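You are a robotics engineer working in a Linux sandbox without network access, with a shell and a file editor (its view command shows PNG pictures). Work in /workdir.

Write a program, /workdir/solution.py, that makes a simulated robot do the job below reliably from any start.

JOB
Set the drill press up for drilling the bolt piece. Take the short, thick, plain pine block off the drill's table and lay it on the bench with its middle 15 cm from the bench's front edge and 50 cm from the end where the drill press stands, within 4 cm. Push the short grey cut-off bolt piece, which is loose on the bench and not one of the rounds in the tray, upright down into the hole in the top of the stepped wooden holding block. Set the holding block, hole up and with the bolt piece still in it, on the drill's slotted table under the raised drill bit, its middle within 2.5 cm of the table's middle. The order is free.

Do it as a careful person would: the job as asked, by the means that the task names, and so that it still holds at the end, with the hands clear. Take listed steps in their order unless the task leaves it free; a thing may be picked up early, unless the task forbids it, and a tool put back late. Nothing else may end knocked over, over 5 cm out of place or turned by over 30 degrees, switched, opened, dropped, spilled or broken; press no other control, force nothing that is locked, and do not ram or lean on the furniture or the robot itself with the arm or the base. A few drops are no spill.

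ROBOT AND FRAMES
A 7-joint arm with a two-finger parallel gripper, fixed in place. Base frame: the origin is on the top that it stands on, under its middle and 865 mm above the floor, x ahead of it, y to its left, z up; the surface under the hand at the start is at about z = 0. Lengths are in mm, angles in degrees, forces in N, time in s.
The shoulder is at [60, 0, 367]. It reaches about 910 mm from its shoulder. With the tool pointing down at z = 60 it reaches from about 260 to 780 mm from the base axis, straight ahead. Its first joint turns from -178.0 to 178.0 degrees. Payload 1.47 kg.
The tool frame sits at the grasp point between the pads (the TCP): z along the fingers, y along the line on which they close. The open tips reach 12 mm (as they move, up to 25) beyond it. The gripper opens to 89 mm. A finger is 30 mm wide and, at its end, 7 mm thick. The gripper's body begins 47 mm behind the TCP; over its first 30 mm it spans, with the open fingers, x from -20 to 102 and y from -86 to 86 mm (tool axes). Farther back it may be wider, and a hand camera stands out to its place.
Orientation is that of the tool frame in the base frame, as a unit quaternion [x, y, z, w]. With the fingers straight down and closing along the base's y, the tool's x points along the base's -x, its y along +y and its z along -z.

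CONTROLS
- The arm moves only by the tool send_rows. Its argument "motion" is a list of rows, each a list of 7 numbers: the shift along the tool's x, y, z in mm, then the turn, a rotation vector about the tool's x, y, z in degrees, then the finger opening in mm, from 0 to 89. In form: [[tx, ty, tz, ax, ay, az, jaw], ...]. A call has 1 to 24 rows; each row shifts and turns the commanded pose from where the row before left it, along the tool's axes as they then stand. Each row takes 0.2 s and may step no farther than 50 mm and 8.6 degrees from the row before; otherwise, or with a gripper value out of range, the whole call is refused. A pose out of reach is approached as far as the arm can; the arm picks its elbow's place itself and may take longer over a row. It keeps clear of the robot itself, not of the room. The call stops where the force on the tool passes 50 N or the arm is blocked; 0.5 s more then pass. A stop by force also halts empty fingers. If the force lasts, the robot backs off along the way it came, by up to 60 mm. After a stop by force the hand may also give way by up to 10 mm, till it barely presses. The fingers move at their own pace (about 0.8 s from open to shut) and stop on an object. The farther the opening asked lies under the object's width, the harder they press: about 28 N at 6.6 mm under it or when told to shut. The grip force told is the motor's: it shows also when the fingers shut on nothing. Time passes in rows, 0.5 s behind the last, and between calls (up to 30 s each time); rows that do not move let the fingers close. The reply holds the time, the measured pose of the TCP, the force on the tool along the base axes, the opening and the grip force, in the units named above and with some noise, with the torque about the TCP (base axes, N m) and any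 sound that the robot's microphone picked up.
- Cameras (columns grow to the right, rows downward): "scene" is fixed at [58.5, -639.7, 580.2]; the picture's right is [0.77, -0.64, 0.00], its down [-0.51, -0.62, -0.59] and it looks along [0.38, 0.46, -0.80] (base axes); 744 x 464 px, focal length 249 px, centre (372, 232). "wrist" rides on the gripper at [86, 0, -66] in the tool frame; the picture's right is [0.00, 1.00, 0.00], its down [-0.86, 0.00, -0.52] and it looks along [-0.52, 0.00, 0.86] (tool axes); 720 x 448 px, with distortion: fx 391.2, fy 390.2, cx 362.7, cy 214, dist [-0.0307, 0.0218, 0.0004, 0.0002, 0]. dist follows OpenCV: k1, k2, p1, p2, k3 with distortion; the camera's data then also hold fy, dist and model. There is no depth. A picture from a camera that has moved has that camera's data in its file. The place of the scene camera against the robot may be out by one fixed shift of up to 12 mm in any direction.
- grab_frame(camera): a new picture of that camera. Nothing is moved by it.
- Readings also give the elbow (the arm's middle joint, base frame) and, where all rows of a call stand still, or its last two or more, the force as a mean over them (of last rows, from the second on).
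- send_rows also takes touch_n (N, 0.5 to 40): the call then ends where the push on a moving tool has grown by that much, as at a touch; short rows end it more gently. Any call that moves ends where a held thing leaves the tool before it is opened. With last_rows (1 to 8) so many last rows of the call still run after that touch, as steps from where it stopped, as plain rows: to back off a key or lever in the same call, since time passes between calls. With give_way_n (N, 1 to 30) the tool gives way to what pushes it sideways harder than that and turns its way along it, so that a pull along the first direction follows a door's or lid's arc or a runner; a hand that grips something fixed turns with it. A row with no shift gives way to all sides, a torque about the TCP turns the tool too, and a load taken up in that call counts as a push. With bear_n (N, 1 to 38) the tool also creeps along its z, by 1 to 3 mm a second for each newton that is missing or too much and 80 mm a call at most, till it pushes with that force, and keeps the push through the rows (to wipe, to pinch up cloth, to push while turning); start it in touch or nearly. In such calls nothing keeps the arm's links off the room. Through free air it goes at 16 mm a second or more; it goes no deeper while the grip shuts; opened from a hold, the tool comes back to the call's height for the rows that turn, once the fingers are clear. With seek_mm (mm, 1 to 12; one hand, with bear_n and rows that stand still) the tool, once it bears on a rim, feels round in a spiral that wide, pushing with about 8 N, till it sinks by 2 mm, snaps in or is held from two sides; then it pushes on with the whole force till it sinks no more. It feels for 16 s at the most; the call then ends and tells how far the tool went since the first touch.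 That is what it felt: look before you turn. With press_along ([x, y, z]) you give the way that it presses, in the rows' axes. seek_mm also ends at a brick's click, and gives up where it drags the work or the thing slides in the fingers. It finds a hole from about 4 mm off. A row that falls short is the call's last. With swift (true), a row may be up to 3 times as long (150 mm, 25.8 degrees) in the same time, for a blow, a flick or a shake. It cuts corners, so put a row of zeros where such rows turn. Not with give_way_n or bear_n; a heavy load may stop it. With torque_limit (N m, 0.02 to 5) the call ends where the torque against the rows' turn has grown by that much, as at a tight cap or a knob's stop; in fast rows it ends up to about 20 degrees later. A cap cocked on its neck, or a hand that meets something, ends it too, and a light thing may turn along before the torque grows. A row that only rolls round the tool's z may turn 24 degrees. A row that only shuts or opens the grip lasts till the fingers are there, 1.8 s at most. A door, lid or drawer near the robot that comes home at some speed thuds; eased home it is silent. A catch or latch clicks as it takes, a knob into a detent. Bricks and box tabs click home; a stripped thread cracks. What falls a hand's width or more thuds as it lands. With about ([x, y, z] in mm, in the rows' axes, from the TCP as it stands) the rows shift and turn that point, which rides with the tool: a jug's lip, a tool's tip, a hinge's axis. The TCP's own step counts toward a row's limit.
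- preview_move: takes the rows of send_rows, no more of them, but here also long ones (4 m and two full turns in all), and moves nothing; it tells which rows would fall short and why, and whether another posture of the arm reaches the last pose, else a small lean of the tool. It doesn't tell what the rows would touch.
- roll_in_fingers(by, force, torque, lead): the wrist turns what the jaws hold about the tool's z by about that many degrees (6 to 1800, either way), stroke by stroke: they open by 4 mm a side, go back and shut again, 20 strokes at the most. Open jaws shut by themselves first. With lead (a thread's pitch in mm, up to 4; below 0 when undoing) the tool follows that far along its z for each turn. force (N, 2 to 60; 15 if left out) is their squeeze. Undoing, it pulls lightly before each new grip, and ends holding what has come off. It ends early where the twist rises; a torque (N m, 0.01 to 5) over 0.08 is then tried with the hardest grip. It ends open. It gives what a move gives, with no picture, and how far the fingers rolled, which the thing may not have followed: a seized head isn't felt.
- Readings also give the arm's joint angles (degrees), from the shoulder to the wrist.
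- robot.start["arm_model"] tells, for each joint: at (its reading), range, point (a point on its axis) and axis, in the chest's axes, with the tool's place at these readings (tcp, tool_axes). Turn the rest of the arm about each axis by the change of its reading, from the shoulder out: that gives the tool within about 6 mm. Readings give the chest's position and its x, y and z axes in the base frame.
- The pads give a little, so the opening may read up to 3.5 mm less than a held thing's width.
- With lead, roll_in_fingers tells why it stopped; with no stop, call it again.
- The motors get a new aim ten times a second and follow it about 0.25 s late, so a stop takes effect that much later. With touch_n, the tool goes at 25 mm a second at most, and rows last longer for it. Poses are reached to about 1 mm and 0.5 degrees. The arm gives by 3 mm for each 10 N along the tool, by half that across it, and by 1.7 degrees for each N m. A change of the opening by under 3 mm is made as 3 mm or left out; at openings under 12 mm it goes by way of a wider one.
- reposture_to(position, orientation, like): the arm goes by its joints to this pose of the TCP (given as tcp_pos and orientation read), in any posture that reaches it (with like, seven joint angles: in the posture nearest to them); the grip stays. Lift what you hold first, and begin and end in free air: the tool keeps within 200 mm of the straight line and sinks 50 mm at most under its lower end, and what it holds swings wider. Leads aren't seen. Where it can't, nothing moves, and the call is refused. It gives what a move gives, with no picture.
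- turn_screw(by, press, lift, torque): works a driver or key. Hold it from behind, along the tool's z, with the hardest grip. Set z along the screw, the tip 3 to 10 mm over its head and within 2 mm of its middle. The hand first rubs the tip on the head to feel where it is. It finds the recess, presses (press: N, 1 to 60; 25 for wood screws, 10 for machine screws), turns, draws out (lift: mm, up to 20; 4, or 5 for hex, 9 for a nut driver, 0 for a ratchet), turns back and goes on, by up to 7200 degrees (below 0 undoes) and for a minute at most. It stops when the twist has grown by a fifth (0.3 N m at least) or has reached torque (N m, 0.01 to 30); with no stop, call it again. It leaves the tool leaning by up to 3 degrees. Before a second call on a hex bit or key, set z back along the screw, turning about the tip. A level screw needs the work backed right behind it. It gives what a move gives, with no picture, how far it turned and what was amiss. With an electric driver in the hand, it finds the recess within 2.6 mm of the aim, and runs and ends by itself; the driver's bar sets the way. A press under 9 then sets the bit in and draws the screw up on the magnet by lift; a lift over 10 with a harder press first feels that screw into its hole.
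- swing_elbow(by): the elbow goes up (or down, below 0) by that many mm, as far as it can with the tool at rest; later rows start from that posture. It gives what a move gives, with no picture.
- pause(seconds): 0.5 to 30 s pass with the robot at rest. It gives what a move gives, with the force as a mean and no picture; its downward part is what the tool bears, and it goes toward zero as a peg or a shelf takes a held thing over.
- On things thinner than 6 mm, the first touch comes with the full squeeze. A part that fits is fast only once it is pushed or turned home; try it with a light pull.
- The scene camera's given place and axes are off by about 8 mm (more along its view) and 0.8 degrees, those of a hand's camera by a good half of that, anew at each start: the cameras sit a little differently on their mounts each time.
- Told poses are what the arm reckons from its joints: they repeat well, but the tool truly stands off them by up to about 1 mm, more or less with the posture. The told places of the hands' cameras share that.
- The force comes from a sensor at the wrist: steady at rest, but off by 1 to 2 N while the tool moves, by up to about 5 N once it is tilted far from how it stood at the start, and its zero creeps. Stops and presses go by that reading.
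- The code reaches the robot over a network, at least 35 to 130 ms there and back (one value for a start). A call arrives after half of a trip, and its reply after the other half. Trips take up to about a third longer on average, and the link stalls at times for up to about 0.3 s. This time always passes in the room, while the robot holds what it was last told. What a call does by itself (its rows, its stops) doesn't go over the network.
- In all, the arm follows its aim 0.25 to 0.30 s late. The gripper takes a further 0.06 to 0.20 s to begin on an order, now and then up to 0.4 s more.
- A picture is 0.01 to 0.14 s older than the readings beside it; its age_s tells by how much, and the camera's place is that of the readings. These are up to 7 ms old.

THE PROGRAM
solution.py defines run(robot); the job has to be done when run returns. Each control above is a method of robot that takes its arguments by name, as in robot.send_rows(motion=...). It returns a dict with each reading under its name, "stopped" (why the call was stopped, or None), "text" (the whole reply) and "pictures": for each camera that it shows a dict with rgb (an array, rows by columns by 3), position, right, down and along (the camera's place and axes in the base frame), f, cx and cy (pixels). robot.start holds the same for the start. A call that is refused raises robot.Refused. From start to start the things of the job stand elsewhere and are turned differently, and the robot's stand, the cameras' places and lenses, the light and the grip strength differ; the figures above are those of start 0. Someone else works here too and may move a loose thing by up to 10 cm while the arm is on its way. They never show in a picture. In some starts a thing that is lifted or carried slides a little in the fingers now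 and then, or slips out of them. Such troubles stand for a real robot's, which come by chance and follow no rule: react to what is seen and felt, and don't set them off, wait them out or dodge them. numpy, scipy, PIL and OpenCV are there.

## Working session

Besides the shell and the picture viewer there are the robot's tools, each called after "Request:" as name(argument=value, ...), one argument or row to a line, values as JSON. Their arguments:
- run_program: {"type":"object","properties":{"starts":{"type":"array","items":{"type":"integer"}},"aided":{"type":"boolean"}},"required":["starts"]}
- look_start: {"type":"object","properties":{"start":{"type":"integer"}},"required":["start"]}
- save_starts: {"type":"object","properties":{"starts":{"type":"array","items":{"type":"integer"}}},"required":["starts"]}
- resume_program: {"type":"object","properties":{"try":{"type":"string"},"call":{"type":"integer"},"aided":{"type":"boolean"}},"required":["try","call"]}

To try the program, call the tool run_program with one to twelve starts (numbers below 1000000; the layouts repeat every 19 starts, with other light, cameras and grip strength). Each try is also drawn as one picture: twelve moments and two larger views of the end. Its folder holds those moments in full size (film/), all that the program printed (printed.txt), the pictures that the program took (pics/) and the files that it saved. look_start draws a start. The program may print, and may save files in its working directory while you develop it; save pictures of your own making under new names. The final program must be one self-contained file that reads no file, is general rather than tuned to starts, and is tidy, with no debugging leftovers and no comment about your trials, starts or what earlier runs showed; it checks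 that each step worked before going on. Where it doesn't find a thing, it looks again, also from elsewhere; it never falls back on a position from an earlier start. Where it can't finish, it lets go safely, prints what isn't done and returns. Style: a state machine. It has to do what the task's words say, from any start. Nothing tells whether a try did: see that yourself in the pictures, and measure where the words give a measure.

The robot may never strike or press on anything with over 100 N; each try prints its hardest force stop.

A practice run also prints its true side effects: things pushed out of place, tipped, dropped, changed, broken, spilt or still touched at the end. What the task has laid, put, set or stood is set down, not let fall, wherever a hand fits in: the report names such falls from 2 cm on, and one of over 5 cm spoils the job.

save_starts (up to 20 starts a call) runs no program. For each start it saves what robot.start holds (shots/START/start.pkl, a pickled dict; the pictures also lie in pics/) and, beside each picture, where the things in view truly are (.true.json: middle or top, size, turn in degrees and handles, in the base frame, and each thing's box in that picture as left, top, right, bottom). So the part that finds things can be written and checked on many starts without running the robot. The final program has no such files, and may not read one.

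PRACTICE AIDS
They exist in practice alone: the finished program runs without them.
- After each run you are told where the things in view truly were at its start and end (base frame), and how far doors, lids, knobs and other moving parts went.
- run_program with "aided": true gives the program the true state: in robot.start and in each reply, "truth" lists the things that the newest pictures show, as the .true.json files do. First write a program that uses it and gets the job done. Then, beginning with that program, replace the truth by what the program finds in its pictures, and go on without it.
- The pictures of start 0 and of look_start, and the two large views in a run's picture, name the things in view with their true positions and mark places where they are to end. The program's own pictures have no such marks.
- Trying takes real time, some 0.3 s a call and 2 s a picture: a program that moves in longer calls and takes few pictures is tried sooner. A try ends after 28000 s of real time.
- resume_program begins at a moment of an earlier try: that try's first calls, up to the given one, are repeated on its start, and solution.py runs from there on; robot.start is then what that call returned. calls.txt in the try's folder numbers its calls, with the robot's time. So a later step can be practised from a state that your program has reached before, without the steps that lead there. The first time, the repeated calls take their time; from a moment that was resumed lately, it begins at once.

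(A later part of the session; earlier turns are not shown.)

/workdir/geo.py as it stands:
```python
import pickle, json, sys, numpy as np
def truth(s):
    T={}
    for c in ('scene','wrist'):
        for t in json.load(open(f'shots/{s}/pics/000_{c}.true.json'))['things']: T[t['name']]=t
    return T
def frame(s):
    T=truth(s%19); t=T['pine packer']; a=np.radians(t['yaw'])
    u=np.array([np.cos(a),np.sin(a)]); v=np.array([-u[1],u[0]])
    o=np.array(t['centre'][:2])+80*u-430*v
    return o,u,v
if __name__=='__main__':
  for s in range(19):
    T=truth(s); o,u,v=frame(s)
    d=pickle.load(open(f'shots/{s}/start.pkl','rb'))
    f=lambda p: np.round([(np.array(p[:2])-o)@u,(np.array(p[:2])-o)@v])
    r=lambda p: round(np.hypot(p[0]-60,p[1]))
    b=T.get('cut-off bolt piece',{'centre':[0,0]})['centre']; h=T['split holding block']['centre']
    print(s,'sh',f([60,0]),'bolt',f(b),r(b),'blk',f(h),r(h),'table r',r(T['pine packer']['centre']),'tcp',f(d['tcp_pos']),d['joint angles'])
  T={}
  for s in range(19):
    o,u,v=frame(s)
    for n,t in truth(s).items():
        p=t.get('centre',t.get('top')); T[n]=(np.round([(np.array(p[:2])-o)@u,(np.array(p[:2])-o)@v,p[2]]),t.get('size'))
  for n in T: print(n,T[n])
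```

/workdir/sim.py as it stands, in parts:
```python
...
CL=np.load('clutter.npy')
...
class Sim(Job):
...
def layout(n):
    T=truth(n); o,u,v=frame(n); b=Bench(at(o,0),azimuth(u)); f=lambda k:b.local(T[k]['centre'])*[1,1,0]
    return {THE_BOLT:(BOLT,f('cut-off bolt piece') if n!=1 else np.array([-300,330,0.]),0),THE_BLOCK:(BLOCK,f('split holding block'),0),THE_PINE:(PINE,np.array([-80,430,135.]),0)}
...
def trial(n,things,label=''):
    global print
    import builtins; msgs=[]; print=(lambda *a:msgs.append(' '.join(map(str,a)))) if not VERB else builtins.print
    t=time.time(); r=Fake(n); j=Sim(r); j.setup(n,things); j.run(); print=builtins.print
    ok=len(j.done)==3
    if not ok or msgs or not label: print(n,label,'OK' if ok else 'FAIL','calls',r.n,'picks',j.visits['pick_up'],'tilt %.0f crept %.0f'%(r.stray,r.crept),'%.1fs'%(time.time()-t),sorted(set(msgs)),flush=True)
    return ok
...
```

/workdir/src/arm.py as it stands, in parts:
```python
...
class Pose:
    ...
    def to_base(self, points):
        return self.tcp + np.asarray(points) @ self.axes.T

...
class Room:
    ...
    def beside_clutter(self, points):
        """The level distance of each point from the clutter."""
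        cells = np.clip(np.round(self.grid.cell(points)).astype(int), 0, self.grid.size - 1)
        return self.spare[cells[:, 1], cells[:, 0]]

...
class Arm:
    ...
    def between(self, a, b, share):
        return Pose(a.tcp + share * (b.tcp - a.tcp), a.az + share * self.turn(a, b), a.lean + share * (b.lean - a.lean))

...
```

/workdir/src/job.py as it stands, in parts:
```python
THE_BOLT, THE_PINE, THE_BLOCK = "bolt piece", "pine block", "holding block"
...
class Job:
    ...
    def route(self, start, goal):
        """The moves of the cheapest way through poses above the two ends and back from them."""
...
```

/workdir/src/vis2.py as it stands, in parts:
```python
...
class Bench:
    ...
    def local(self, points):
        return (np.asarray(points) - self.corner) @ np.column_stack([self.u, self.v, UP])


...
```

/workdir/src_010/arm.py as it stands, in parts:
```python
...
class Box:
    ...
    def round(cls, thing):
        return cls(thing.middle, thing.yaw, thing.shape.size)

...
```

Request:
run_program(
  starts=[100,101,102,103,104,105,106,107,108,109],
)

```text
start 100: the program ran to its end; ended at 231 s after 171 calls; force stops 0; side effects: none; picture: runs/015_start100/film.png
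truly, at the start (base frame, mm): pine packer middle [764.0, -367.0, 151.0], turned -45.0 degrees; workbench top [184.0, 240.0, 0.0], turned -45.0 degrees; cut-off bolt piece middle [530.0, -147.0, 14.0], turned 165.0 degrees; holding block bore top [435.0, -385.0, 23.0], turned -45.0 degrees; split holding block middle [432.0, -381.0, 23.0], turned -45.0 degrees; top of the drill table top [778.0, -353.0, 135.0], turned -45.0 degrees; quill lock lever middle [716.0, -348.0, 407.0], turned to 90.0 degrees (shut 0.0, open 90.0); rusty screw clamp middle [394.0, -108.0, 12.0], turned -45.0 degrees; clamp pad middle [376.0, -142.0, 12.0], slid to 0.0 (shut -34.0, open 58.0)
truly, at the end (base frame, mm): pine packer middle [270.0, -268.0, 16.0], turned -135.0 degrees; workbench top [184.0, 240.0, 0.0], turned -45.0 degrees; holding block bore top [777.0, -358.0, 158.0], turned -44.0 degrees; split holding block middle [773.0, -354.0, 158.0], turned -44.0 degrees; top of the drill table top [778.0, -353.0, 135.0], turned -45.0 degrees; clamp screw middle [443.0, -209.0, 13.0], turned to -0.0 degrees (shut -6120.0, open 10440.0); clamp pad middle [376.0, -142.0, 12.0], slid to 0.0 (shut -34.0, open 58.0); rusty screw clamp middle [394.0, -108.0, 12.0], turned -45.0 degrees; steel round middle [578.0, -97.0, 9.0], turned 70.0 degrees; steel round middle [608.0, -86.0, 9.0], turned 30.0 degrees; stock tray middle [629.0, -120.0, 8.0], turned -45.0 degrees; vice screw middle [248.0, 63.0, 43.0], turned to -0.0 degrees (shut -4200.0, open 3540.0); thread tap middle [403.0, 57.0, 9.0], turned 35.0 degrees; right bench drawer middle [411.0, -339.0, -122.0], slid to 0.0 (shut 0.0, open 340.0); quill lock lever middle [716.0, -348.0, 407.0], turned to 90.0 degrees (shut 0.0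, open 90.0); centre punch middle [467.0, 113.0, 4.0], turned 45.0 degrees
truly, parts that move: quill lock lever turns from 0 (shut) to 90 (open) degrees: 90 at the start, 90 to 90 on the way, 90 at the end; clamp pad slides from -34 (shut) to 58 (open) mm: 0 at the start, 0 to 0 on the way, 0 at the end; start button slides from 0 (shut) to 4 (open) mm: -0 at the start, -0 to -0 on the way, -0 at the end; speed dial turns from 0 (shut) to 220 (open) degrees: -0 at the start, -0 to -0 on the way, -0 at the end; stop button slides from 0 (shut) to 4 (open) mm: -0 at the start, -0 to -0 on the way, -0 at the end; quill slides from -36 (shut) to 14 (open) mm: -36 at the start, -36 to -36 on the way, -36 at the end; chuck collar turns from 0 (shut) to 360 (open) degrees: -0 at the start, -0 to -0 on the way, -0 at the end; clamp screw turns from -6120 (shut) to 10440 (open) degrees: -0 at the start, -0 to -0 on the way, -0 at the end
The drill press is set up.

start 101: the program ran to its end; ended at 256 s after 173 calls; force stops 0; side effects: none; picture: runs/015_start101/film.png
truly, at the start (base frame, mm): pine packer middle [799.0, -403.0, 151.0], turned -45.0 degrees; workbench top [219.0, 205.0, 0.0], turned -45.0 degrees; cut-off bolt piece middle [719.0, -264.0, 14.0], turned 16.0 degrees; holding block bore top [446.0, -438.0, 23.0], turned -45.0 degrees; split holding block middle [443.0, -433.0, 23.0], turned -45.0 degrees; top of the drill table top [813.0, -389.0, 135.0], turned -45.0 degrees; clamp pad middle [411.0, -178.0, 12.0], slid to 0.0 (shut -34.0, open 58.0); clamp screw middle [478.0, -244.0, 13.0], turned to -0.0 degrees (shut -6120.0, open 10440.0); rusty screw clamp middle [429.0, -143.0, 12.0], turned -45.0 degrees
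truly, at the end (base frame, mm): pine packer middle [306.0, -302.0, 16.0], turned 45.0 degrees; workbench top [219.0, 205.0, 0.0], turned -45.0 degrees; holding block bore top [813.0, -392.0, 158.0], turned -44.0 degrees; split holding block middle [810.0, -388.0, 158.0], turned -44.0 degrees; top of the drill table top [813.0, -389.0, 135.0], turned -45.0 degrees; clamp pad middle [411.0, -178.0, 12.0], slid to 0.0 (shut -34.0, open 58.0); clamp screw middle [478.0, -244.0, 13.0], turned to -0.0 degrees (shut -6120.0, open 10440.0); rusty screw clamp middle [429.0, -143.0, 12.0], turned -45.0 degrees; steel round middle [613.0, -132.0, 9.0], turned 70.0 degrees; vice screw middle [283.0, 28.0, 43.0], turned to -0.0 degrees (shut -4200.0, open 3540.0); thread tap middle [438.0, 22.0, 9.0], turned 35.0 degrees; steel round middle [643.0, -122.0, 9.0], turned 30.0 degrees; brass round middle [661.0, -147.0, 9.0], turned 115.0 degrees; stock tray middle [665.0, -155.0, 8.0], turned -45.0 degrees; right bench drawer middle [446.0, -374.0, -122.0], slid to 0.0 (shut 0.0, open 340.0); centre punch middle [502.0, 78.0, 4.0], turned 45.0 degrees
truly, parts that move: clamp pad slides from -34 (shut) to 58 (open) mm: 0 at the start, 0 to 0 on the way, 0 at the end; clamp screw turns from -6120 (shut) to 10440 (open) degrees: -0 at the start, -0 to -0 on the way, -0 at the end; quill lock lever turns from 0 (shut) to 90 (open) degrees: 90 at the start, 90 to 90 on the way, 90 at the end; start button slides from 0 (shut) to 4 (open) mm: -0 at the start, -0 to -0 on the way, -0 at the end; speed dial turns from 0 (shut) to 220 (open) degrees: -0 at the start, -0 to -0 on the way, -0 at the end; stop button slides from 0 (shut) to 4 (open) mm: -0 at the start, -0 to -0 on the way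, -0 at the end; work lamp button slides from 0 (shut) to 3 (open) mm: -0 at the start, -0 to -0 on the way, -0 at the end; vice screw turns from -4200 (shut) to 3540 (open) degrees: -0 at the start, -0 to -0 on the way, -0 at the end
The drill press is set up.

start 102: the program ran to its end; ended at 229 s after 166 calls; force stops 0; side effects: none; picture: runs/015_start102/film.png
truly, at the start (base frame, mm): pine packer middle [728.0, -332.0, 151.0], turned -45.0 degrees; workbench top [148.0, 276.0, 0.0], turned -45.0 degrees; cut-off bolt piece middle [433.0, -308.0, 14.0], turned -149.0 degrees; holding block bore top [494.0, -414.0, 23.0], turned -45.0 degrees; split holding block middle [490.0, -410.0, 23.0], turned -45.0 degrees; top of the drill table top [742.0, -318.0, 135.0], turned -45.0 degrees
truly, at the end (base frame, mm): pine packer middle [233.0, -231.0, 16.0], turned -135.0 degrees; workbench top [148.0, 276.0, 0.0], turned -45.0 degrees; holding block bore top [741.0, -322.0, 158.0], turned -44.0 degrees; split holding block middle [738.0, -318.0, 158.0], turned -44.0 degrees; top of the drill table top [742.0, -318.0, 135.0], turned -45.0 degrees; clamp screw middle [407.0, -174.0, 13.0], turned to -0.0 degrees (shut -6120.0, open 10440.0); clamp pad middle [340.0, -107.0, 12.0], slid to 0.0 (shut -34.0, open 58.0); rusty screw clamp middle [358.0, -73.0, 12.0], turned -45.0 degrees; steel round middle [542.0, -62.0, 9.0], turned 70.0 degrees; steel round middle [572.0, -51.0, 9.0], turned 30.0 degrees; brass round middle [590.0, -77.0, 9.0], turned 115.0 degrees; aluminium round middle [608.0, -137.0, 9.0], turned 57.0 degrees; stock tray middle [594.0, -85.0, 8.0], turned -45.0 degrees; vice screw middle [213.0, 98.0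, 43.0], turned to -0.0 degrees (shut -4200.0, open 3540.0); thread tap middle [368.0, 93.0, 9.0], turned 35.0 degrees; brass round middle [628.0, -81.0, 9.0], turned 37.0 degrees
truly, parts that move: quill lock lever turns from 0 (shut) to 90 (open) degrees: 90 at the start, 90 to 90 on the way, 90 at the end; start button slides from 0 (shut) to 4 (open) mm: -0 at the start, -0 to -0 on the way, -0 at the end; speed dial turns from 0 (shut) to 220 (open) degrees: -0 at the start, -0 to -0 on the way, -0 at the end; stop button slides from 0 (shut) to 4 (open) mm: -0 at the start, -0 to -0 on the way, -0 at the end; chuck collar turns from 0 (shut) to 360 (open) degrees: -0 at the start, -0 to -0 on the way, -0 at the end; chuck sleeve turns from -290 (shut) to 700 (open) degrees: 0 at the start, 0 to 0 on the way, 0 at the end; clamp screw turns from -6120 (shut) to 10440 (open) degrees: -0 at the start, -0 to -0 on the way, -0 at the end; work lamp button slides from 0 (shut) to 3 (open) mm: -0 at the start, -0 to -0 on the way, -0 at the end
The drill press is set up.

start 103: the program ran to its end; ended at 240 s after 171 calls; force stops 0; side effects: none; picture: runs/015_start103/film.png
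truly, at the start (base frame, mm): pine packer middle [693.0, -297.0, 151.0], turned -45.0 degrees; workbench top [113.0, 311.0, 0.0], turned -45.0 degrees; cut-off bolt piece middle [503.0, -201.0, 14.0], turned -148.0 degrees; holding block bore top [342.0, -399.0, 23.0], turned -45.0 degrees; split holding block middle [339.0, -394.0, 23.0], turned -45.0 degrees; top of the drill table top [707.0, -283.0, 135.0], turned -45.0 degrees; quill lock lever middle [645.0, -278.0, 407.0], turned to 90.0 degrees (shut 0.0, open 90.0); chuck sleeve middle [716.0, -289.0, 326.0], turned to 0.0 degrees (shut -290.0, open 700.0); 9.5 mm drill bit middle [716.0, -289.0, 260.0], turned -45.0 degrees; clamp screw middle [372.0, -138.0, 13.0], turned to -0.0 degrees (shut -6120.0, open 10440.0); steel round middle [507.0, -26.0, 9.0], turned 70.0 degrees; brass round middle [555.0, -41.0, 9.0], turned 115.0 degrees; steel round middle [537.0, -16.0, 9.0], turned 30.0 degrees; aluminium round middle [573.0, -102.0, 9.0], turned 57.0 degrees; rusty screw clamp middle [323.0, -37.0, 12.0], turned -45.0 degrees; stock tray middle [559.0, -49.0, 8.0], turned -45.0 degrees
truly, at the end (base frame, mm): pine packer middle [201.0, -196.0, 16.0], turned -135.0 degrees; workbench top [113.0, 311.0, 0.0], turned -45.0 degrees; cut-off bolt piece middle [707.0, -287.0, 171.0], turned 158.0 degrees; holding block bore top [707.0, -287.0, 158.0], turned -44.0 degrees; split holding block middle [703.0, -283.0, 158.0], turned -44.0 degrees; top of the drill table top [707.0, -283.0, 135.0], turned -45.0 degrees; clamp screw middle [372.0, -138.0, 13.0], turned to -0.0 degrees (shut -6120.0, open 10440.0); clamp pad middle [305.0, -72.0, 12.0], slid to 0.0 (shut -34.0, open 58.0); rusty screw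 clamp middle [323.0, -37.0, 12.0], turned -45.0 degrees; steel round middle [507.0, -26.0, 9.0], turned 70.0 degrees; aluminium round middle [573.0, -102.0, 9.0], turned 57.0 degrees; brass round middle [555.0, -41.0, 9.0], turned 115.0 degrees; steel round middle [537.0, -16.0, 9.0], turned 30.0 degrees; stock tray middle [559.0, -49.0, 8.0], turned -45.0 degrees; brass round middle [592.0, -46.0, 9.0], turned 37.0 degrees; aluminium round middle [610.0, -74.0, 9.0], turned 145.0 degrees
truly, parts that move: quill lock lever turns from 0 (shut) to 90 (open) degrees: 90 at the start, 90 to 90 on the way, 90 at the end; chuck sleeve turns from -290 (shut) to 700 (open) degrees: 0 at the start, 0 to 0 on the way, 0 at the end; clamp screw turns from -6120 (shut) to 10440 (open) degrees: -0 at the start, -0 to -0 on the way, -0 at the end; work lamp button slides from 0 (shut) to 3 (open) mm: -0 at the start, -0 to -0 on the way, -0 at the end; drill table turns from 0 (shut) to 60 (open) degrees: 0 at the start, 0 to 0 on the way, -0 at the end; table collar slides from 0 (shut) to 130 (open) mm: -0 at the start, -0 to -0 on the way, -0 at the end; clamp pad slides from -34 (shut) to 58 (open) mm: 0 at the start, 0 to 0 on the way, 0 at the end; right bench drawer slides from 0 (shut) to 340 (open) mm: 0 at the start, 0 to 0 on the way, 0 at the end
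The drill press is set up.

start 104: the program ran to its end; ended at 252 s after 171 calls; force stops 0; side effects: none; picture: runs/015_start104/film.png
truly, at the start (base frame, mm): pine packer middle [764.0, -367.0, 151.0], turned -45.0 degrees; workbench top [184.0, 240.0, 0.0], turned -45.0 degrees; cut-off bolt piece middle [395.0, -343.0, 14.0], turned 85.0 degrees; holding block bore top [323.0, -496.0, 23.0], turned -45.0 degrees; split holding block middle [319.0, -492.0, 23.0], turned -45.0 degrees; top of the drill table top [778.0, -353.0, 135.0], turned -45.0 degrees; quill lock lever middle [716.0, -348.0, 407.0], turned to 90.0 degrees (shut 0.0, open 90.0); clamp screw middle [443.0, -209.0, 13.0], turned to -0.0 degrees (shut -6120.0, open 10440.0); clamp pad middle [376.0, -142.0, 12.0], slid to 0.0 (shut -34.0, open 58.0)
truly, at the end (base frame, mm): pine packer middle [270.0, -270.0, 16.0], turned 45.0 degrees; workbench top [184.0, 240.0, 0.0], turned -45.0 degrees; holding block bore top [777.0, -360.0, 158.0], turned -44.0 degrees; split holding block middle [774.0, -355.0, 158.0], turned -44.0 degrees; top of the drill table top [778.0, -353.0, 135.0], turned -45.0 degrees; clamp screw middle [443.0, -209.0, 13.0], turned to -0.0 degrees (shut -6120.0, open 10440.0); clamp pad middle [376.0, -142.0, 12.0], slid to 0.0 (shut -34.0, open 58.0); rusty screw clamp middle [394.0, -108.0, 12.0], turned -45.0 degrees; steel round middle [578.0, -97.0, 9.0], turned 70.0 degrees; steel round middle [608.0, -86.0, 9.0], turned 30.0 degrees; brass round middle [625.0, -112.0, 9.0], turned 115.0 degrees; aluminium round middle [644.0, -173.0, 9.0], turned 57.0 degrees; stock tray middle [629.0, -120.0, 8.0], turned -45.0 degrees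; vice screw middle [248.0, 63.0, 43.0], turned to -0.0 degrees (shut -4200.0, open 3540.0); thread tap middle [403.0, 57.0, 9.0], turned 35.0 degrees; brass round middle [663.0, -117.0, 9.0], turned 37.0 degrees
truly, parts that move: quill lock lever turns from 0 (shut) to 90 (open) degrees: 90 at the start, 90 to 90 on the way, 90 at the end; clamp screw turns from -6120 (shut) to 10440 (open) degrees: -0 at the start, -0 to -0 on the way, -0 at the end; clamp pad slides from -34 (shut) to 58 (open) mm: 0 at the start, 0 to 0 on the way, 0 at the end; chuck collar turns from 0 (shut) to 360 (open) degrees: -0 at the start, -0 to -0 on the way, -0 at the end; chuck sleeve turns from -290 (shut) to 700 (open) degrees: 0 at the start, 0 to 0 on the way, 0 at the end; work lamp button slides from 0 (shut) to 3 (open) mm: -0 at the start, -0 to -0 on the way, -0 at the end; drill table turns from 0 (shut) to 60 (open) degrees: 0 at the start, 0 to 0 on the way, -0 at the end; vice screw turns from -4200 (shut) to 3540 (open) degrees: -0 at the start, -0 to -0 on the way, -0 at the end
The drill press is set up.

start 105: the program ran to its end; ended at 246 s after 171 calls; force stops 0; side effects: none; picture: runs/015_start105/film.png
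truly, at the start (base frame, mm): pine packer middle [764.0, -367.0, 151.0], turned -45.0 degrees; workbench top [184.0, 240.0, 0.0], turned -45.0 degrees; cut-off bolt piece middle [563.0, -240.0, 14.0], turned -92.0 degrees; holding block bore top [447.0, -406.0, 23.0], turned -45.0 degrees; split holding block middle [444.0, -401.0, 23.0], turned -45.0 degrees; top of the drill table top [778.0, -353.0, 135.0], turned -45.0 degrees; quill lock lever middle [716.0, -348.0, 407.0], turned to 90.0 degrees (shut 0.0, open 90.0); start button middle [733.0, -394.0, 424.0], slid to -0.0 (shut 0.0, open 4.0); speed dial middle [742.0, -413.0, 454.0], turned to -0.0 degrees (shut 0.0, open 220.0); chuck collar middle [787.0, -360.0, 350.0], turned to -0.0 degrees (shut 0.0, open 360.0); chuck sleeve middle [787.0, -360.0, 326.0], turned to 0.0 degrees (shut -290.0, open 700.0); stop button middle [762.0, -419.0, 424.0], slid to -0.0 (shut 0.0, open 4.0); 9.5 mm drill bit middle [787.0, -360.0, 260.0], turned -45.0 degrees; clamp screw middle [443.0, -209.0, 13.0], turned to -0.0 degrees (shut -6120.0, open 10440.0); clamp pad middle [376.0, -142.0, 12.0], slid to 0.0 (shut -34.0, open 58.0); rusty screw clamp middle [394.0, -108.0, 12.0], turned -45.0 degrees
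truly, at the end (base frame, mm): pine packer middle [272.0, -272.0, 16.0], turned 45.0 degrees; workbench top [184.0, 240.0, 0.0], turned -45.0 degrees; holding block bore top [779.0, -360.0, 157.0], turned -44.0 degrees; split holding block middle [775.0, -356.0, 158.0], turned -44.0 degrees; top of the drill table top [778.0, -353.0, 135.0], turned -45.0 degrees; clamp pad middle [376.0, -142.0, 12.0], slid to 0.0 (shut -34.0, open 58.0); clamp screw middle [443.0, -209.0, 13.0], turned to -0.0 degrees (shut -6120.0, open 10440.0); rusty screw clamp middle [394.0, -108.0, 12.0], turned -45.0 degrees; steel round middle [578.0, -97.0, 9.0], turned 70.0 degrees; vice screw middle [248.0, 63.0, 43.0], turned to -0.0 degrees (shut -4200.0, open 3540.0); thread tap middle [403.0, 57.0, 9.0], turned 35.0 degrees; steel round middle [608.0, -86.0, 9.0], turned 30.0 degrees; brass round middle [625.0, -112.0, 9.0], turned 115.0 degrees; stock tray middle [629.0, -120.0, 8.0], turned -45.0 degrees; right bench drawer middle [411.0, -339.0, -122.0], slid to 0.0 (shut 0.0, open 340.0); centre punch middle [467.0, 113.0, 4.0], turned 45.0 degrees
truly, parts that move: quill lock lever turns from 0 (shut) to 90 (open) degrees: 90 at the start, 90 to 90 on the way, 90 at the end; start button slides from 0 (shut) to 4 (open) mm: -0 at the start, -0 to -0 on the way, -0 at the end; speed dial turns from 0 (shut) to 220 (open) degrees: -0 at the start, -0 to -0 on the way, -0 at the end; chuck collar turns from 0 (shut) to 360 (open) degrees: -0 at the start, -0 to -0 on the way, -0 at the end; chuck sleeve turns from -290 (shut) to 700 (open) degrees: 0 at the start, 0 to 0 on the way, 0 at the end; stop button slides from 0 (shut) to 4 (open) mm: -0 at the start, -0 to -0 on the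 way, -0 at the end; clamp screw turns from -6120 (shut) to 10440 (open) degrees: -0 at the start, -0 to -0 on the way, -0 at the end; clamp pad slides from -34 (shut) to 58 (open) mm: 0 at the start, 0 to 0 on the way, 0 at the end
The drill press is set up.

start 106: the program ran to its end; ended at 258 s after 190 calls; force stops 0; side effects: none; picture: runs/015_start106/film.png
truly, at the start (base frame, mm): pine packer middle [658.0, -332.0, 151.0], turned -45.0 degrees; cut-off bolt piece middle [591.0, -206.0, 14.0], turned -154.0 degrees; holding block bore top [255.0, -475.0, 23.0], turned -45.0 degrees; split holding block middle [251.0, -471.0, 23.0], turned -45.0 degrees; top of the drill table top [672.0, -318.0, 135.0], turned -45.0 degrees; quill lock lever middle [610.0, -313.0, 407.0], turned to 90.0 degrees (shut 0.0, open 90.0); start button middle [626.0, -359.0, 424.0], slid to -0.0 (shut 0.0, open 4.0); speed dial middle [636.0, -377.0, 454.0], turned to -0.0 degrees (shut 0.0, open 220.0); chuck collar middle [681.0, -324.0, 350.0], turned to -0.0 degrees (shut 0.0, open 360.0); stop button middle [655.0, -384.0, 424.0], slid to -0.0 (shut 0.0, open 4.0); chuck sleeve middle [681.0, -324.0, 326.0], turned to 0.0 degrees (shut -290.0, open 700.0); 9.5 mm drill bit middle [681.0, -324.0, 260.0], turned -45.0 degrees; clamp screw middle [337.0, -174.0, 13.0], turned to -0.0 degrees (shut -6120.0, open 10440.0); drill table middle [688.0, -298.0, 126.0], turned to 0.0 degrees (shut 0.0, open 60.0); feed handle middle [767.0, -355.0, 433.0], turned to -121.3 degrees (shut -122.0, open 48.0); aluminium round middle [537.0, -137.0, 9.0], turned 57.0 degrees
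truly, at the end (base frame, mm): pine packer middle [164.0, -233.0, 16.0], turned -135.0 degrees; holding block bore top [672.0, -324.0, 157.0], turned -45.0 degrees; split holding block middle [668.0, -319.0, 158.0], turned -45.0 degrees; top of the drill table top [672.0, -318.0, 135.0], turned -45.0 degrees; clamp screw middle [337.0, -174.0, 13.0], turned to -0.0 degrees (shut -6120.0, open 10440.0); clamp pad middle [270.0, -107.0, 12.0], slid to 0.0 (shut -34.0, open 58.0); rusty screw clamp middle [288.0, -73.0, 12.0], turned -45.0 degrees; steel round middle [472.0, -62.0, 9.0], turned 70.0 degrees; brass round middle [519.0, -77.0, 9.0], turned 115.0 degrees; steel round middle [502.0, -51.0, 9.0], turned 30.0 degrees; stock tray middle [523.0, -85.0, 8.0], turned -45.0 degrees; right bench drawer middle [305.0, -303.0, -122.0], slid to 0.0 (shut 0.0, open 340.0); quill lock lever middle [610.0, -313.0, 407.0], turned to 90.0 degrees (shut 0.0, open 90.0); thread tap middle [297.0, 93.0, 9.0], turned 35.0 degrees; vice screw middle [142.0, 99.0, 43.0], turned to -0.0 degrees (shut -4200.0, open 3540.0); 9.5 mm drill bit middle [681.0, -324.0, 260.0], turned -45.0 degrees
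truly, parts that move: quill lock lever turns from 0 (shut) to 90 (open) degrees: 90 at the start, 90 to 90 on the way, 90 at the end; start button slides from 0 (shut) to 4 (open) mm: -0 at the start, -0 to -0 on the way, -0 at the end; speed dial turns from 0 (shut) to 220 (open) degrees: -0 at the start, -0 to -0 on the way, -0 at the end; chuck collar turns from 0 (shut) to 360 (open) degrees: -0 at the start, -0 to -0 on the way, -0 at the end; stop button slides from 0 (shut) to 4 (open) mm: -0 at the start, -0 to -0 on the way, -0 at the end; chuck sleeve turns from -290 (shut) to 700 (open) degrees: 0 at the start, 0 to 0 on the way, 0 at the end; clamp screw turns from -6120 (shut) to 10440 (open) degrees: -0 at the start, -0 to -0 on the way, -0 at the end; drill table turns from 0 (shut) to 60 (open) degrees: 0 at the start, 0 to 0 on the way, -0 at the end
The drill press is set up.

start 107: the program ran to its end; ended at 308 s after 212 calls; force stops 0; side effects: none; picture: runs/015_start107/film.png
truly, at the start (base frame, mm): pine packer middle [693.0, -367.0, 151.0], turned -45.0 degrees; cut-off bolt piece middle [254.0, -305.0, 14.0], turned -120.0 degrees; holding block bore top [317.0, -414.0, 23.0], turned -45.0 degrees; split holding block middle [313.0, -410.0, 23.0], turned -45.0 degrees; top of the drill table top [707.0, -353.0, 135.0], turned -45.0 degrees; quill lock lever middle [646.0, -348.0, 407.0], turned to 90.0 degrees (shut 0.0, open 90.0); start button middle [662.0, -394.0, 424.0], slid to -0.0 (shut 0.0, open 4.0); speed dial middle [671.0, -413.0, 454.0], turned to -0.0 degrees (shut 0.0, open 220.0); stop button middle [691.0, -419.0, 424.0], slid to -0.0 (shut 0.0, open 4.0); chuck collar middle [716.0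, -360.0, 350.0], turned to -0.0 degrees (shut 0.0, open 360.0); chuck sleeve middle [716.0, -360.0, 326.0], turned to 0.0 degrees (shut -290.0, open 700.0); clamp screw middle [372.0, -209.0, 13.0], turned to -0.0 degrees (shut -6120.0, open 10440.0); clamp pad middle [305.0, -142.0, 12.0], slid to 0.0 (shut -34.0, open 58.0); 9.5 mm drill bit middle [716.0, -360.0, 260.0], turned -45.0 degrees; rusty screw clamp middle [323.0, -108.0, 12.0], turned -45.0 degrees
truly, at the end (base frame, mm): pine packer middle [198.0, -264.0, 16.0], turned -135.0 degrees; holding block bore top [703.0, -352.0, 158.0], turned -44.0 degrees; split holding block middle [699.0, -348.0, 158.0], turned -44.0 degrees; top of the drill table top [707.0, -353.0, 135.0], turned -45.0 degrees; clamp screw middle [372.0, -209.0, 13.0], turned to -0.0 degrees (shut -6120.0, open 10440.0); clamp pad middle [305.0, -142.0, 12.0], slid to 0.0 (shut -34.0, open 58.0); rusty screw clamp middle [323.0, -108.0, 12.0], turned -45.0 degrees; steel round middle [507.0, -97.0, 9.0], turned 70.0 degrees; steel round middle [537.0, -86.0, 9.0], turned 30.0 degrees; brass round middle [555.0, -112.0, 9.0], turned 115.0 degrees; aluminium round middle [573.0, -173.0, 9.0], turned 57.0 degrees; stock tray middle [559.0, -120.0, 8.0], turned -45.0 degrees; vice screw middle [177.0, 63.0, 43.0], turned to -0.0 degrees (shut -4200.0, open 3540.0); thread tap middle [332.0, 57.0, 9.0], turned 35.0 degrees; right bench drawer middle [340.0, -339.0, -122.0], slid to 0.0 (shut 0.0, open 340.0); aluminium round middle [610.0, -144.0, 9.0], turned 145.0 degrees
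truly, parts that move: quill lock lever turns from 0 (shut) to 90 (open) degrees: 90 at the start, 90 to 90 on the way, 90 at the end; start button slides from 0 (shut) to 4 (open) mm: -0 at the start, -0 to -0 on the way, -0 at the end; speed dial turns from 0 (shut) to 220 (open) degrees: -0 at the start, -0 to -0 on the way, -0 at the end; stop button slides from 0 (shut) to 4 (open) mm: -0 at the start, -0 to -0 on the way, -0 at the end; chuck collar turns from 0 (shut) to 360 (open) degrees: -0 at the start, -0 to -0 on the way, -0 at the end; chuck sleeve turns from -290 (shut) to 700 (open) degrees: 0 at the start, 0 to 0 on the way, 0 at the end; clamp screw turns from -6120 (shut) to 10440 (open) degrees: -0 at the start, -0 to -0 on the way, -0 at the end; clamp pad slides from -34 (shut) to 58 (open) mm: 0 at the start, 0 to 0 on the way, 0 at the end
put_down: the pine block slipped out of the fingers
The drill press is set up.

start 108: the program ran to its end; ended at 244 s after 172 calls; force stops 0; side effects: none; picture: runs/015_start108/film.png
truly, at the start (base frame, mm): pine packer middle [764.0, -367.0, 151.0], turned -45.0 degrees; workbench top [184.0, 240.0, 0.0], turned -45.0 degrees; cut-off bolt piece middle [518.0, -423.0, 14.0], turned -128.0 degrees; holding block bore top [393.0, -392.0, 23.0], turned -45.0 degrees; split holding block middle [390.0, -387.0, 23.0], turned -45.0 degrees; top of the drill table top [778.0, -353.0, 135.0], turned -45.0 degrees; quill lock lever middle [716.0, -348.0, 407.0], turned to 90.0 degrees (shut 0.0, open 90.0); clamp screw middle [443.0, -209.0, 13.0], turned to -0.0 degrees (shut -6120.0, open 10440.0); speed dial middle [742.0, -413.0, 454.0], turned to -0.0 degrees (shut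 0.0, open 220.0); clamp pad middle [376.0, -142.0, 12.0], slid to 0.0 (shut -34.0, open 58.0); chuck collar middle [787.0, -360.0, 350.0], turned to -0.0 degrees (shut 0.0, open 360.0); chuck sleeve middle [787.0, -360.0, 326.0], turned to 0.0 degrees (shut -290.0, open 700.0); rusty screw clamp middle [394.0, -108.0, 12.0], turned -45.0 degrees; quill middle [787.0, -360.0, 427.0], slid to -36.0 (shut -36.0, open 14.0); 9.5 mm drill bit middle [787.0, -360.0, 260.0], turned -45.0 degrees
truly, at the end (base frame, mm): pine packer middle [272.0, -270.0, 16.0], turned -135.0 degrees; workbench top [184.0, 240.0, 0.0], turned -45.0 degrees; holding block bore top [778.0, -358.0, 157.0], turned -44.0 degrees; split holding block middle [775.0, -354.0, 158.0], turned -44.0 degrees; top of the drill table top [778.0, -353.0, 135.0], turned -45.0 degrees; clamp screw middle [443.0, -209.0, 13.0], turned to -0.0 degrees (shut -6120.0, open 10440.0); clamp pad middle [376.0, -142.0, 12.0], slid to 0.0 (shut -34.0, open 58.0); rusty screw clamp middle [394.0, -108.0, 12.0], turned -45.0 degrees; steel round middle [578.0, -97.0, 9.0], turned 70.0 degrees; steel round middle [608.0, -86.0, 9.0], turned 30.0 degrees; brass round middle [625.0, -112.0, 9.0], turned 115.0 degrees; stock tray middle [629.0, -120.0, 8.0], turned -45.0 degrees; vice screw middle [248.0, 63.0, 43.0], turned to -0.0 degrees (shut -4200.0, open 3540.0); thread tap middle [403.0, 57.0, 9.0], turned 35.0 degrees; aluminium round middle [681.0, -144.0, 9.0], turned 145.0 degrees; quill lock lever middle [716.0, -348.0, 407.0], turned to 90.0 degrees (shut 0.0, open 90.0)
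truly, parts that move: quill lock lever turns from 0 (shut) to 90 (open) degrees: 90 at the start, 90 to 90 on the way, 90 at the end; clamp screw turns from -6120 (shut) to 10440 (open) degrees: -0 at the start, -0 to -0 on the way, -0 at the end; speed dial turns from 0 (shut) to 220 (open) degrees: -0 at the start, -0 to -0 on the way, -0 at the end; clamp pad slides from -34 (shut) to 58 (open) mm: 0 at the start, 0 to 0 on the way, 0 at the end; chuck collar turns from 0 (shut) to 360 (open) degrees: -0 at the start, -0 to -0 on the way, -0 at the end; chuck sleeve turns from -290 (shut) to 700 (open) degrees: 0 at the start, 0 to 0 on the way, 0 at the end; quill slides from -36 (shut) to 14 (open) mm: -36 at the start, -36 to -36 on the way, -36 at the end; work lamp button slides from 0 (shut) to 3 (open) mm: -0 at the start, -0 to -0 on the way, -0 at the end
The drill press is set up.

start 109: the program ran to its end; ended at 414 s after 302 calls; force stops 0; side effects: jig was dropped, not set down; split holding block was let fall 13 cm into its place; picture: runs/015_start109/film.png
truly, at the start (base frame, mm): pine packer middle [799.0, -403.0, 151.0], turned -45.0 degrees; workbench top [219.0, 205.0, 0.0], turned -45.0 degrees; cut-off bolt piece middle [642.0, -317.0, 14.0], turned 169.0 degrees; holding block bore top [416.0, -459.0, 23.0], turned -45.0 degrees; split holding block middle [413.0, -455.0, 23.0], turned -45.0 degrees; top of the drill table top [813.0, -389.0, 135.0], turned -45.0 degrees; quill lock lever middle [751.0, -384.0, 407.0], turned to 90.0 degrees (shut 0.0, open 90.0); start button middle [768.0, -430.0, 424.0], slid to -0.0 (shut 0.0, open 4.0); speed dial middle [777.0, -448.0, 454.0], turned to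 -0.0 degrees (shut 0.0, open 220.0); stop button middle [797.0, -455.0, 424.0], slid to -0.0 (shut 0.0, open 4.0); chuck collar middle [822.0, -395.0, 350.0], turned to -0.0 degrees (shut 0.0, open 360.0); chuck sleeve middle [822.0, -395.0, 326.0], turned to 0.0 degrees (shut -290.0, open 700.0); clamp screw middle [478.0, -244.0, 13.0], turned to -0.0 degrees (shut -6120.0, open 10440.0); 9.5 mm drill bit middle [822.0, -395.0, 260.0], turned -45.0 degrees; clamp pad middle [411.0, -178.0, 12.0], slid to 0.0 (shut -34.0, open 58.0); rusty screw clamp middle [429.0, -143.0, 12.0], turned -45.0 degrees
truly, at the end (base frame, mm): pine packer middle [303.0, -301.0, 16.0], turned 45.0 degrees; cut-off bolt piece middle [661.0, -209.0, 52.0], turned 95.0 degrees; holding block bore top [660.0, -208.0, 38.0], turned -53.0 degrees; split holding block middle [658.0, -204.0, 39.0], turned -53.0 degrees; top of the drill table top [813.0, -389.0, 135.0], turned -45.0 degrees; stock tray middle [667.0, -154.0, 8.0], turned -45.0 degrees; brass round middle [658.0, -134.0, 9.0], turned -60.0 degrees; brass round middle [700.0, -151.0, 9.0], turned 37.0 degrees; aluminium round middle [719.0, -178.0, 9.0], turned 145.0 degrees; steel round middle [643.0, -117.0, 9.0], turned 30.0 degrees; clamp screw middle [478.0, -244.0, 13.0], turned to -0.0 degrees (shut -6120.0, open 10440.0); rusty screw clamp middle [429.0, -143.0, 12.0], turned -45.0 degrees; drill table middle [829.0, -369.0, 126.0], turned to -0.0 degrees (shut 0.0, open 60.0); dip pot middle [622.0, 28.0, 25.0], turned -45.0 degrees; table collar middle [906.0, -296.0, 108.0], slid to -0.0 (shut 0.0, open 130.0); 9.5 mm drill bit middle [822.0, -395.0, 260.0], turned -45.0 degrees
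truly, parts that move: quill lock lever turns from 0 (shut) to 90 (open) degrees: 90 at the start, 90 to 90 on the way, 90 at the end; start button slides from 0 (shut) to 4 (open) mm: -0 at the start, -0 to -0 on the way, -0 at the end; speed dial turns from 0 (shut) to 220 (open) degrees: -0 at the start, -0 to -0 on the way, -0 at the end; stop button slides from 0 (shut) to 4 (open) mm: -0 at the start, -0 to -0 on the way, -0 at the end; chuck collar turns from 0 (shut) to 360 (open) degrees: -0 at the start, -0 to -0 on the way, -0 at the end; chuck sleeve turns from -290 (shut) to 700 (open) degrees: 0 at the start, 0 to 0 on the way, 0 at the end; clamp screw turns from -6120 (shut) to 10440 (open) degrees: -0 at the start, -0 to -0 on the way, -0 at the end; clamp pad slides from -34 (shut) to 58 (open) mm: 0 at the start, 0 to 0 on the way, 0 at the end
set_on_table: the holding block slipped out of the fingers
pick_up: the holding block has moved
pick_up: the holding block is no longer where it was
pick_up: the holding block is no longer where it was
pick_up: the holding block has moved
pick_up: the hand met something on its way
pick_up: the holding block is no longer where it was
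pick_up: the holding block is no longer where it was
pick_up: the holding block has moved
pick_up: the holding block is no longer where it was
pick_up: the holding block has moved
pick_up: the holding block has moved
pick_up: the holding block has moved
pick_up: the holding block has moved
Not done: the holding block does not stand on the middle of the drill's table
```

```bash
cd /workdir; rm -rf src_015; cp -r src src_015; cp solution.py solution_015.py; ls runs/015_start109 runs/015_start109/pics | tr '\n' ' ' | cut -c1-900; echo; sed -n '128,150p' runs/015_start109/calls.txt | cut -c1-200
```

```text
runs/015_start109: calls.txt film film.png pics printed.txt solution.py  runs/015_start109/pics: 000_scene.json 000_scene.png 000_wrist.json 000_wrist.png 003_wrist.json 003_wrist.png 007_wrist.json 007_wrist.png 010_wrist.json 010_wrist.png 014_wrist.json 014_wrist.png 017_wrist.json 017_wrist.png 021_wrist.json 021_wrist.png 025_wrist.json 025_wrist.png 028_wrist.json 028_wrist.png 032_wrist.json 032_wrist.png 036_wrist.json 036_wrist.png 039_wrist.json 039_wrist.png 043_wrist.json 043_wrist.png 046_wrist.json 046_wrist.png 051_wrist.json 051_wrist.png 062_wrist.json 062_wrist.png 066_wrist.json 066_wrist.png 085_wrist.json 085_wrist.png 091_wrist.json 091_wrist.png 098_wrist.json 098_wrist.png 103_wrist.json 103_wrist.png 107_wrist.json 107_wrist.png 136_wrist.json 136_wrist.png 139_wrist.json 139_wrist.png 143_wrist.json 143_wrist.png 148_wrist.json 148_wrist.png 153_wrist.json 153_w

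128 180.9 s grab_frame
129 182.7 s send_rows
130 183.6 s send_rows
131 185.7 s send_rows
132 193.5 s reposture_to
133 194.6 s reposture_to
134 195.6 s reposture_to
135 197.0 s reposture_to
136 198.6 s pause
137 199.8 s send_rows
138 201.0 s reposture_to
139 202.4 s reposture_to
140 204.3 s reposture_to
141 205.4 s reposture_to
142 206.4 s reposture_to
143 207.5 s reposture_to
144 208.9 s send_rows
145 210.0 s pause
146 210.1 s grab_frame
147 211.4 s reposture_to
148 212.7 s reposture_to
149 214.3 s reposture_to
150 215.5 s reposture_to
```

View /workdir/runs/015_start109/film.png

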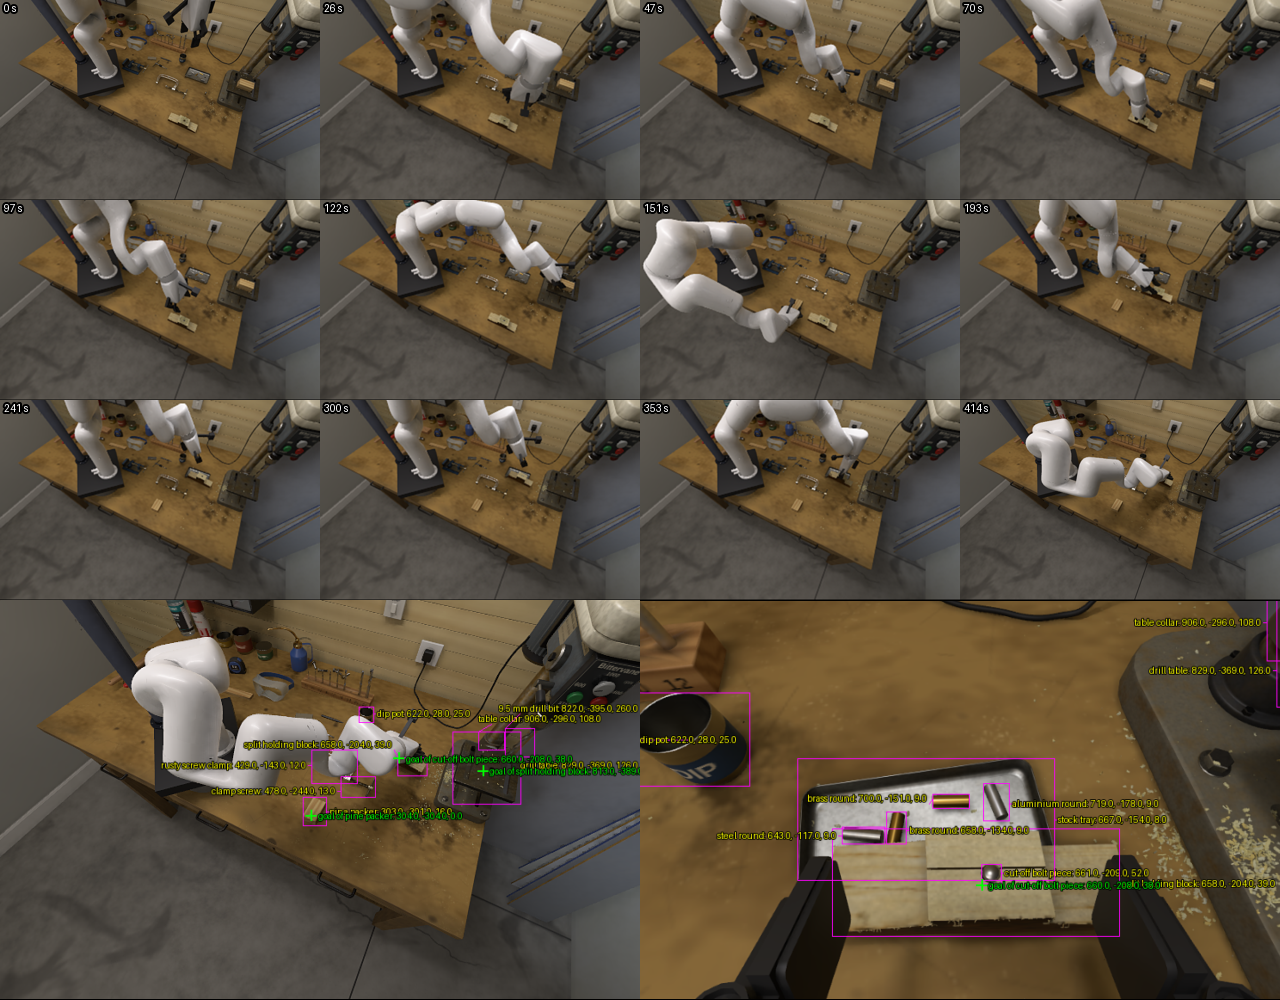

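```bash
cd /workdir
cat > t22.py <<'E'
from sim import *
import sim
img=np.dstack([np.uint8(255-90*CL)]*3).copy(); P=lambda p:(int((p[0]+900)/2*2),int((p[1]+100)/2*2))
img=cv2.resize(img,None,fx=2,fy=2); ims={k:img.copy() for k in (THE_BOLT,THE_PINE,THE_BLOCK)}; worst={}
for im in ims.values(): cv2.rectangle(im,P((-162,366)),P((2,534)),(0,0,0),2); cv2.rectangle(im,P((-166,343)),P((6,673)),(0,120,0),1); cv2.rectangle(im,P((-900,0)),P((0,700)),(0,0,0),1)
og=Sim.go
def go(s,g):
    t=time.time()
    if s.arm.load:
        a=s.arm.pose; L=s.arm.load; m=999
        for b,q in s.route(a,g):
            cv2.line(ims[L.name],P(s.bench.local(a.to_base(L.middle))),P(s.bench.local(b.to_base(L.middle))),(255,0,0) if q is not None else (0,0,255),2)
            cv2.circle(ims[L.name],P(s.bench.local(b.to_base(L.middle))),4,(0,0,0),-1)
            m=min(m,*[s.room.beside_clutter(s.arm.between(a,b,x).to_base(L.points)).min() for x in np.linspace(0,1,20)]); a=b
        worst.setdefault(L.name,[]).append((int(m),round(time.time()-t)))
    og(s,g)
Sim.go=go
ok=[trial(n,layout(n),'x') for n in range(19)]; print(sum(ok))
for k in worst: print(k,worst[k])
cv2.imwrite('v/a.png',cv2.resize(np.hstack([im[50:800,250:950][::-1] for im in ims.values()]),None,fx=.6,fy=.6,interpolation=cv2.INTER_AREA))
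E
python t22.py
```

```text
19
bolt piece [(61, 0), (60, 0), (81, 0), (31, 1), (22, 4), (25, 2), (21, 1), (69, 0), (74, 0), (84, 0), (47, 0), (39, 1), (115, 0), (111, 0), (71, 0), (62, 0), (85, 0), (103, 0), (112, 0)]
pine block [(0, 4), (0, 4), (0, 4), (0, 4), (0, 5), (0, 4), (0, 4), (0, 4), (0, 4), (0, 5), (0, 5), (0, 4), (0, 4), (0, 5), (0, 5), (0, 5), (0, 5), (0, 5), (0, 4)]
holding block [(0, 6), (0, 6), (0, 6), (0, 5), (0, 6), (0, 6), (0, 6), (0, 6), (0, 7), (0, 7), (0, 7), (0, 7), (0, 6), (0, 6), (0, 7), (0, 7), (0, 7), (0, 7), (0, 6)]
```

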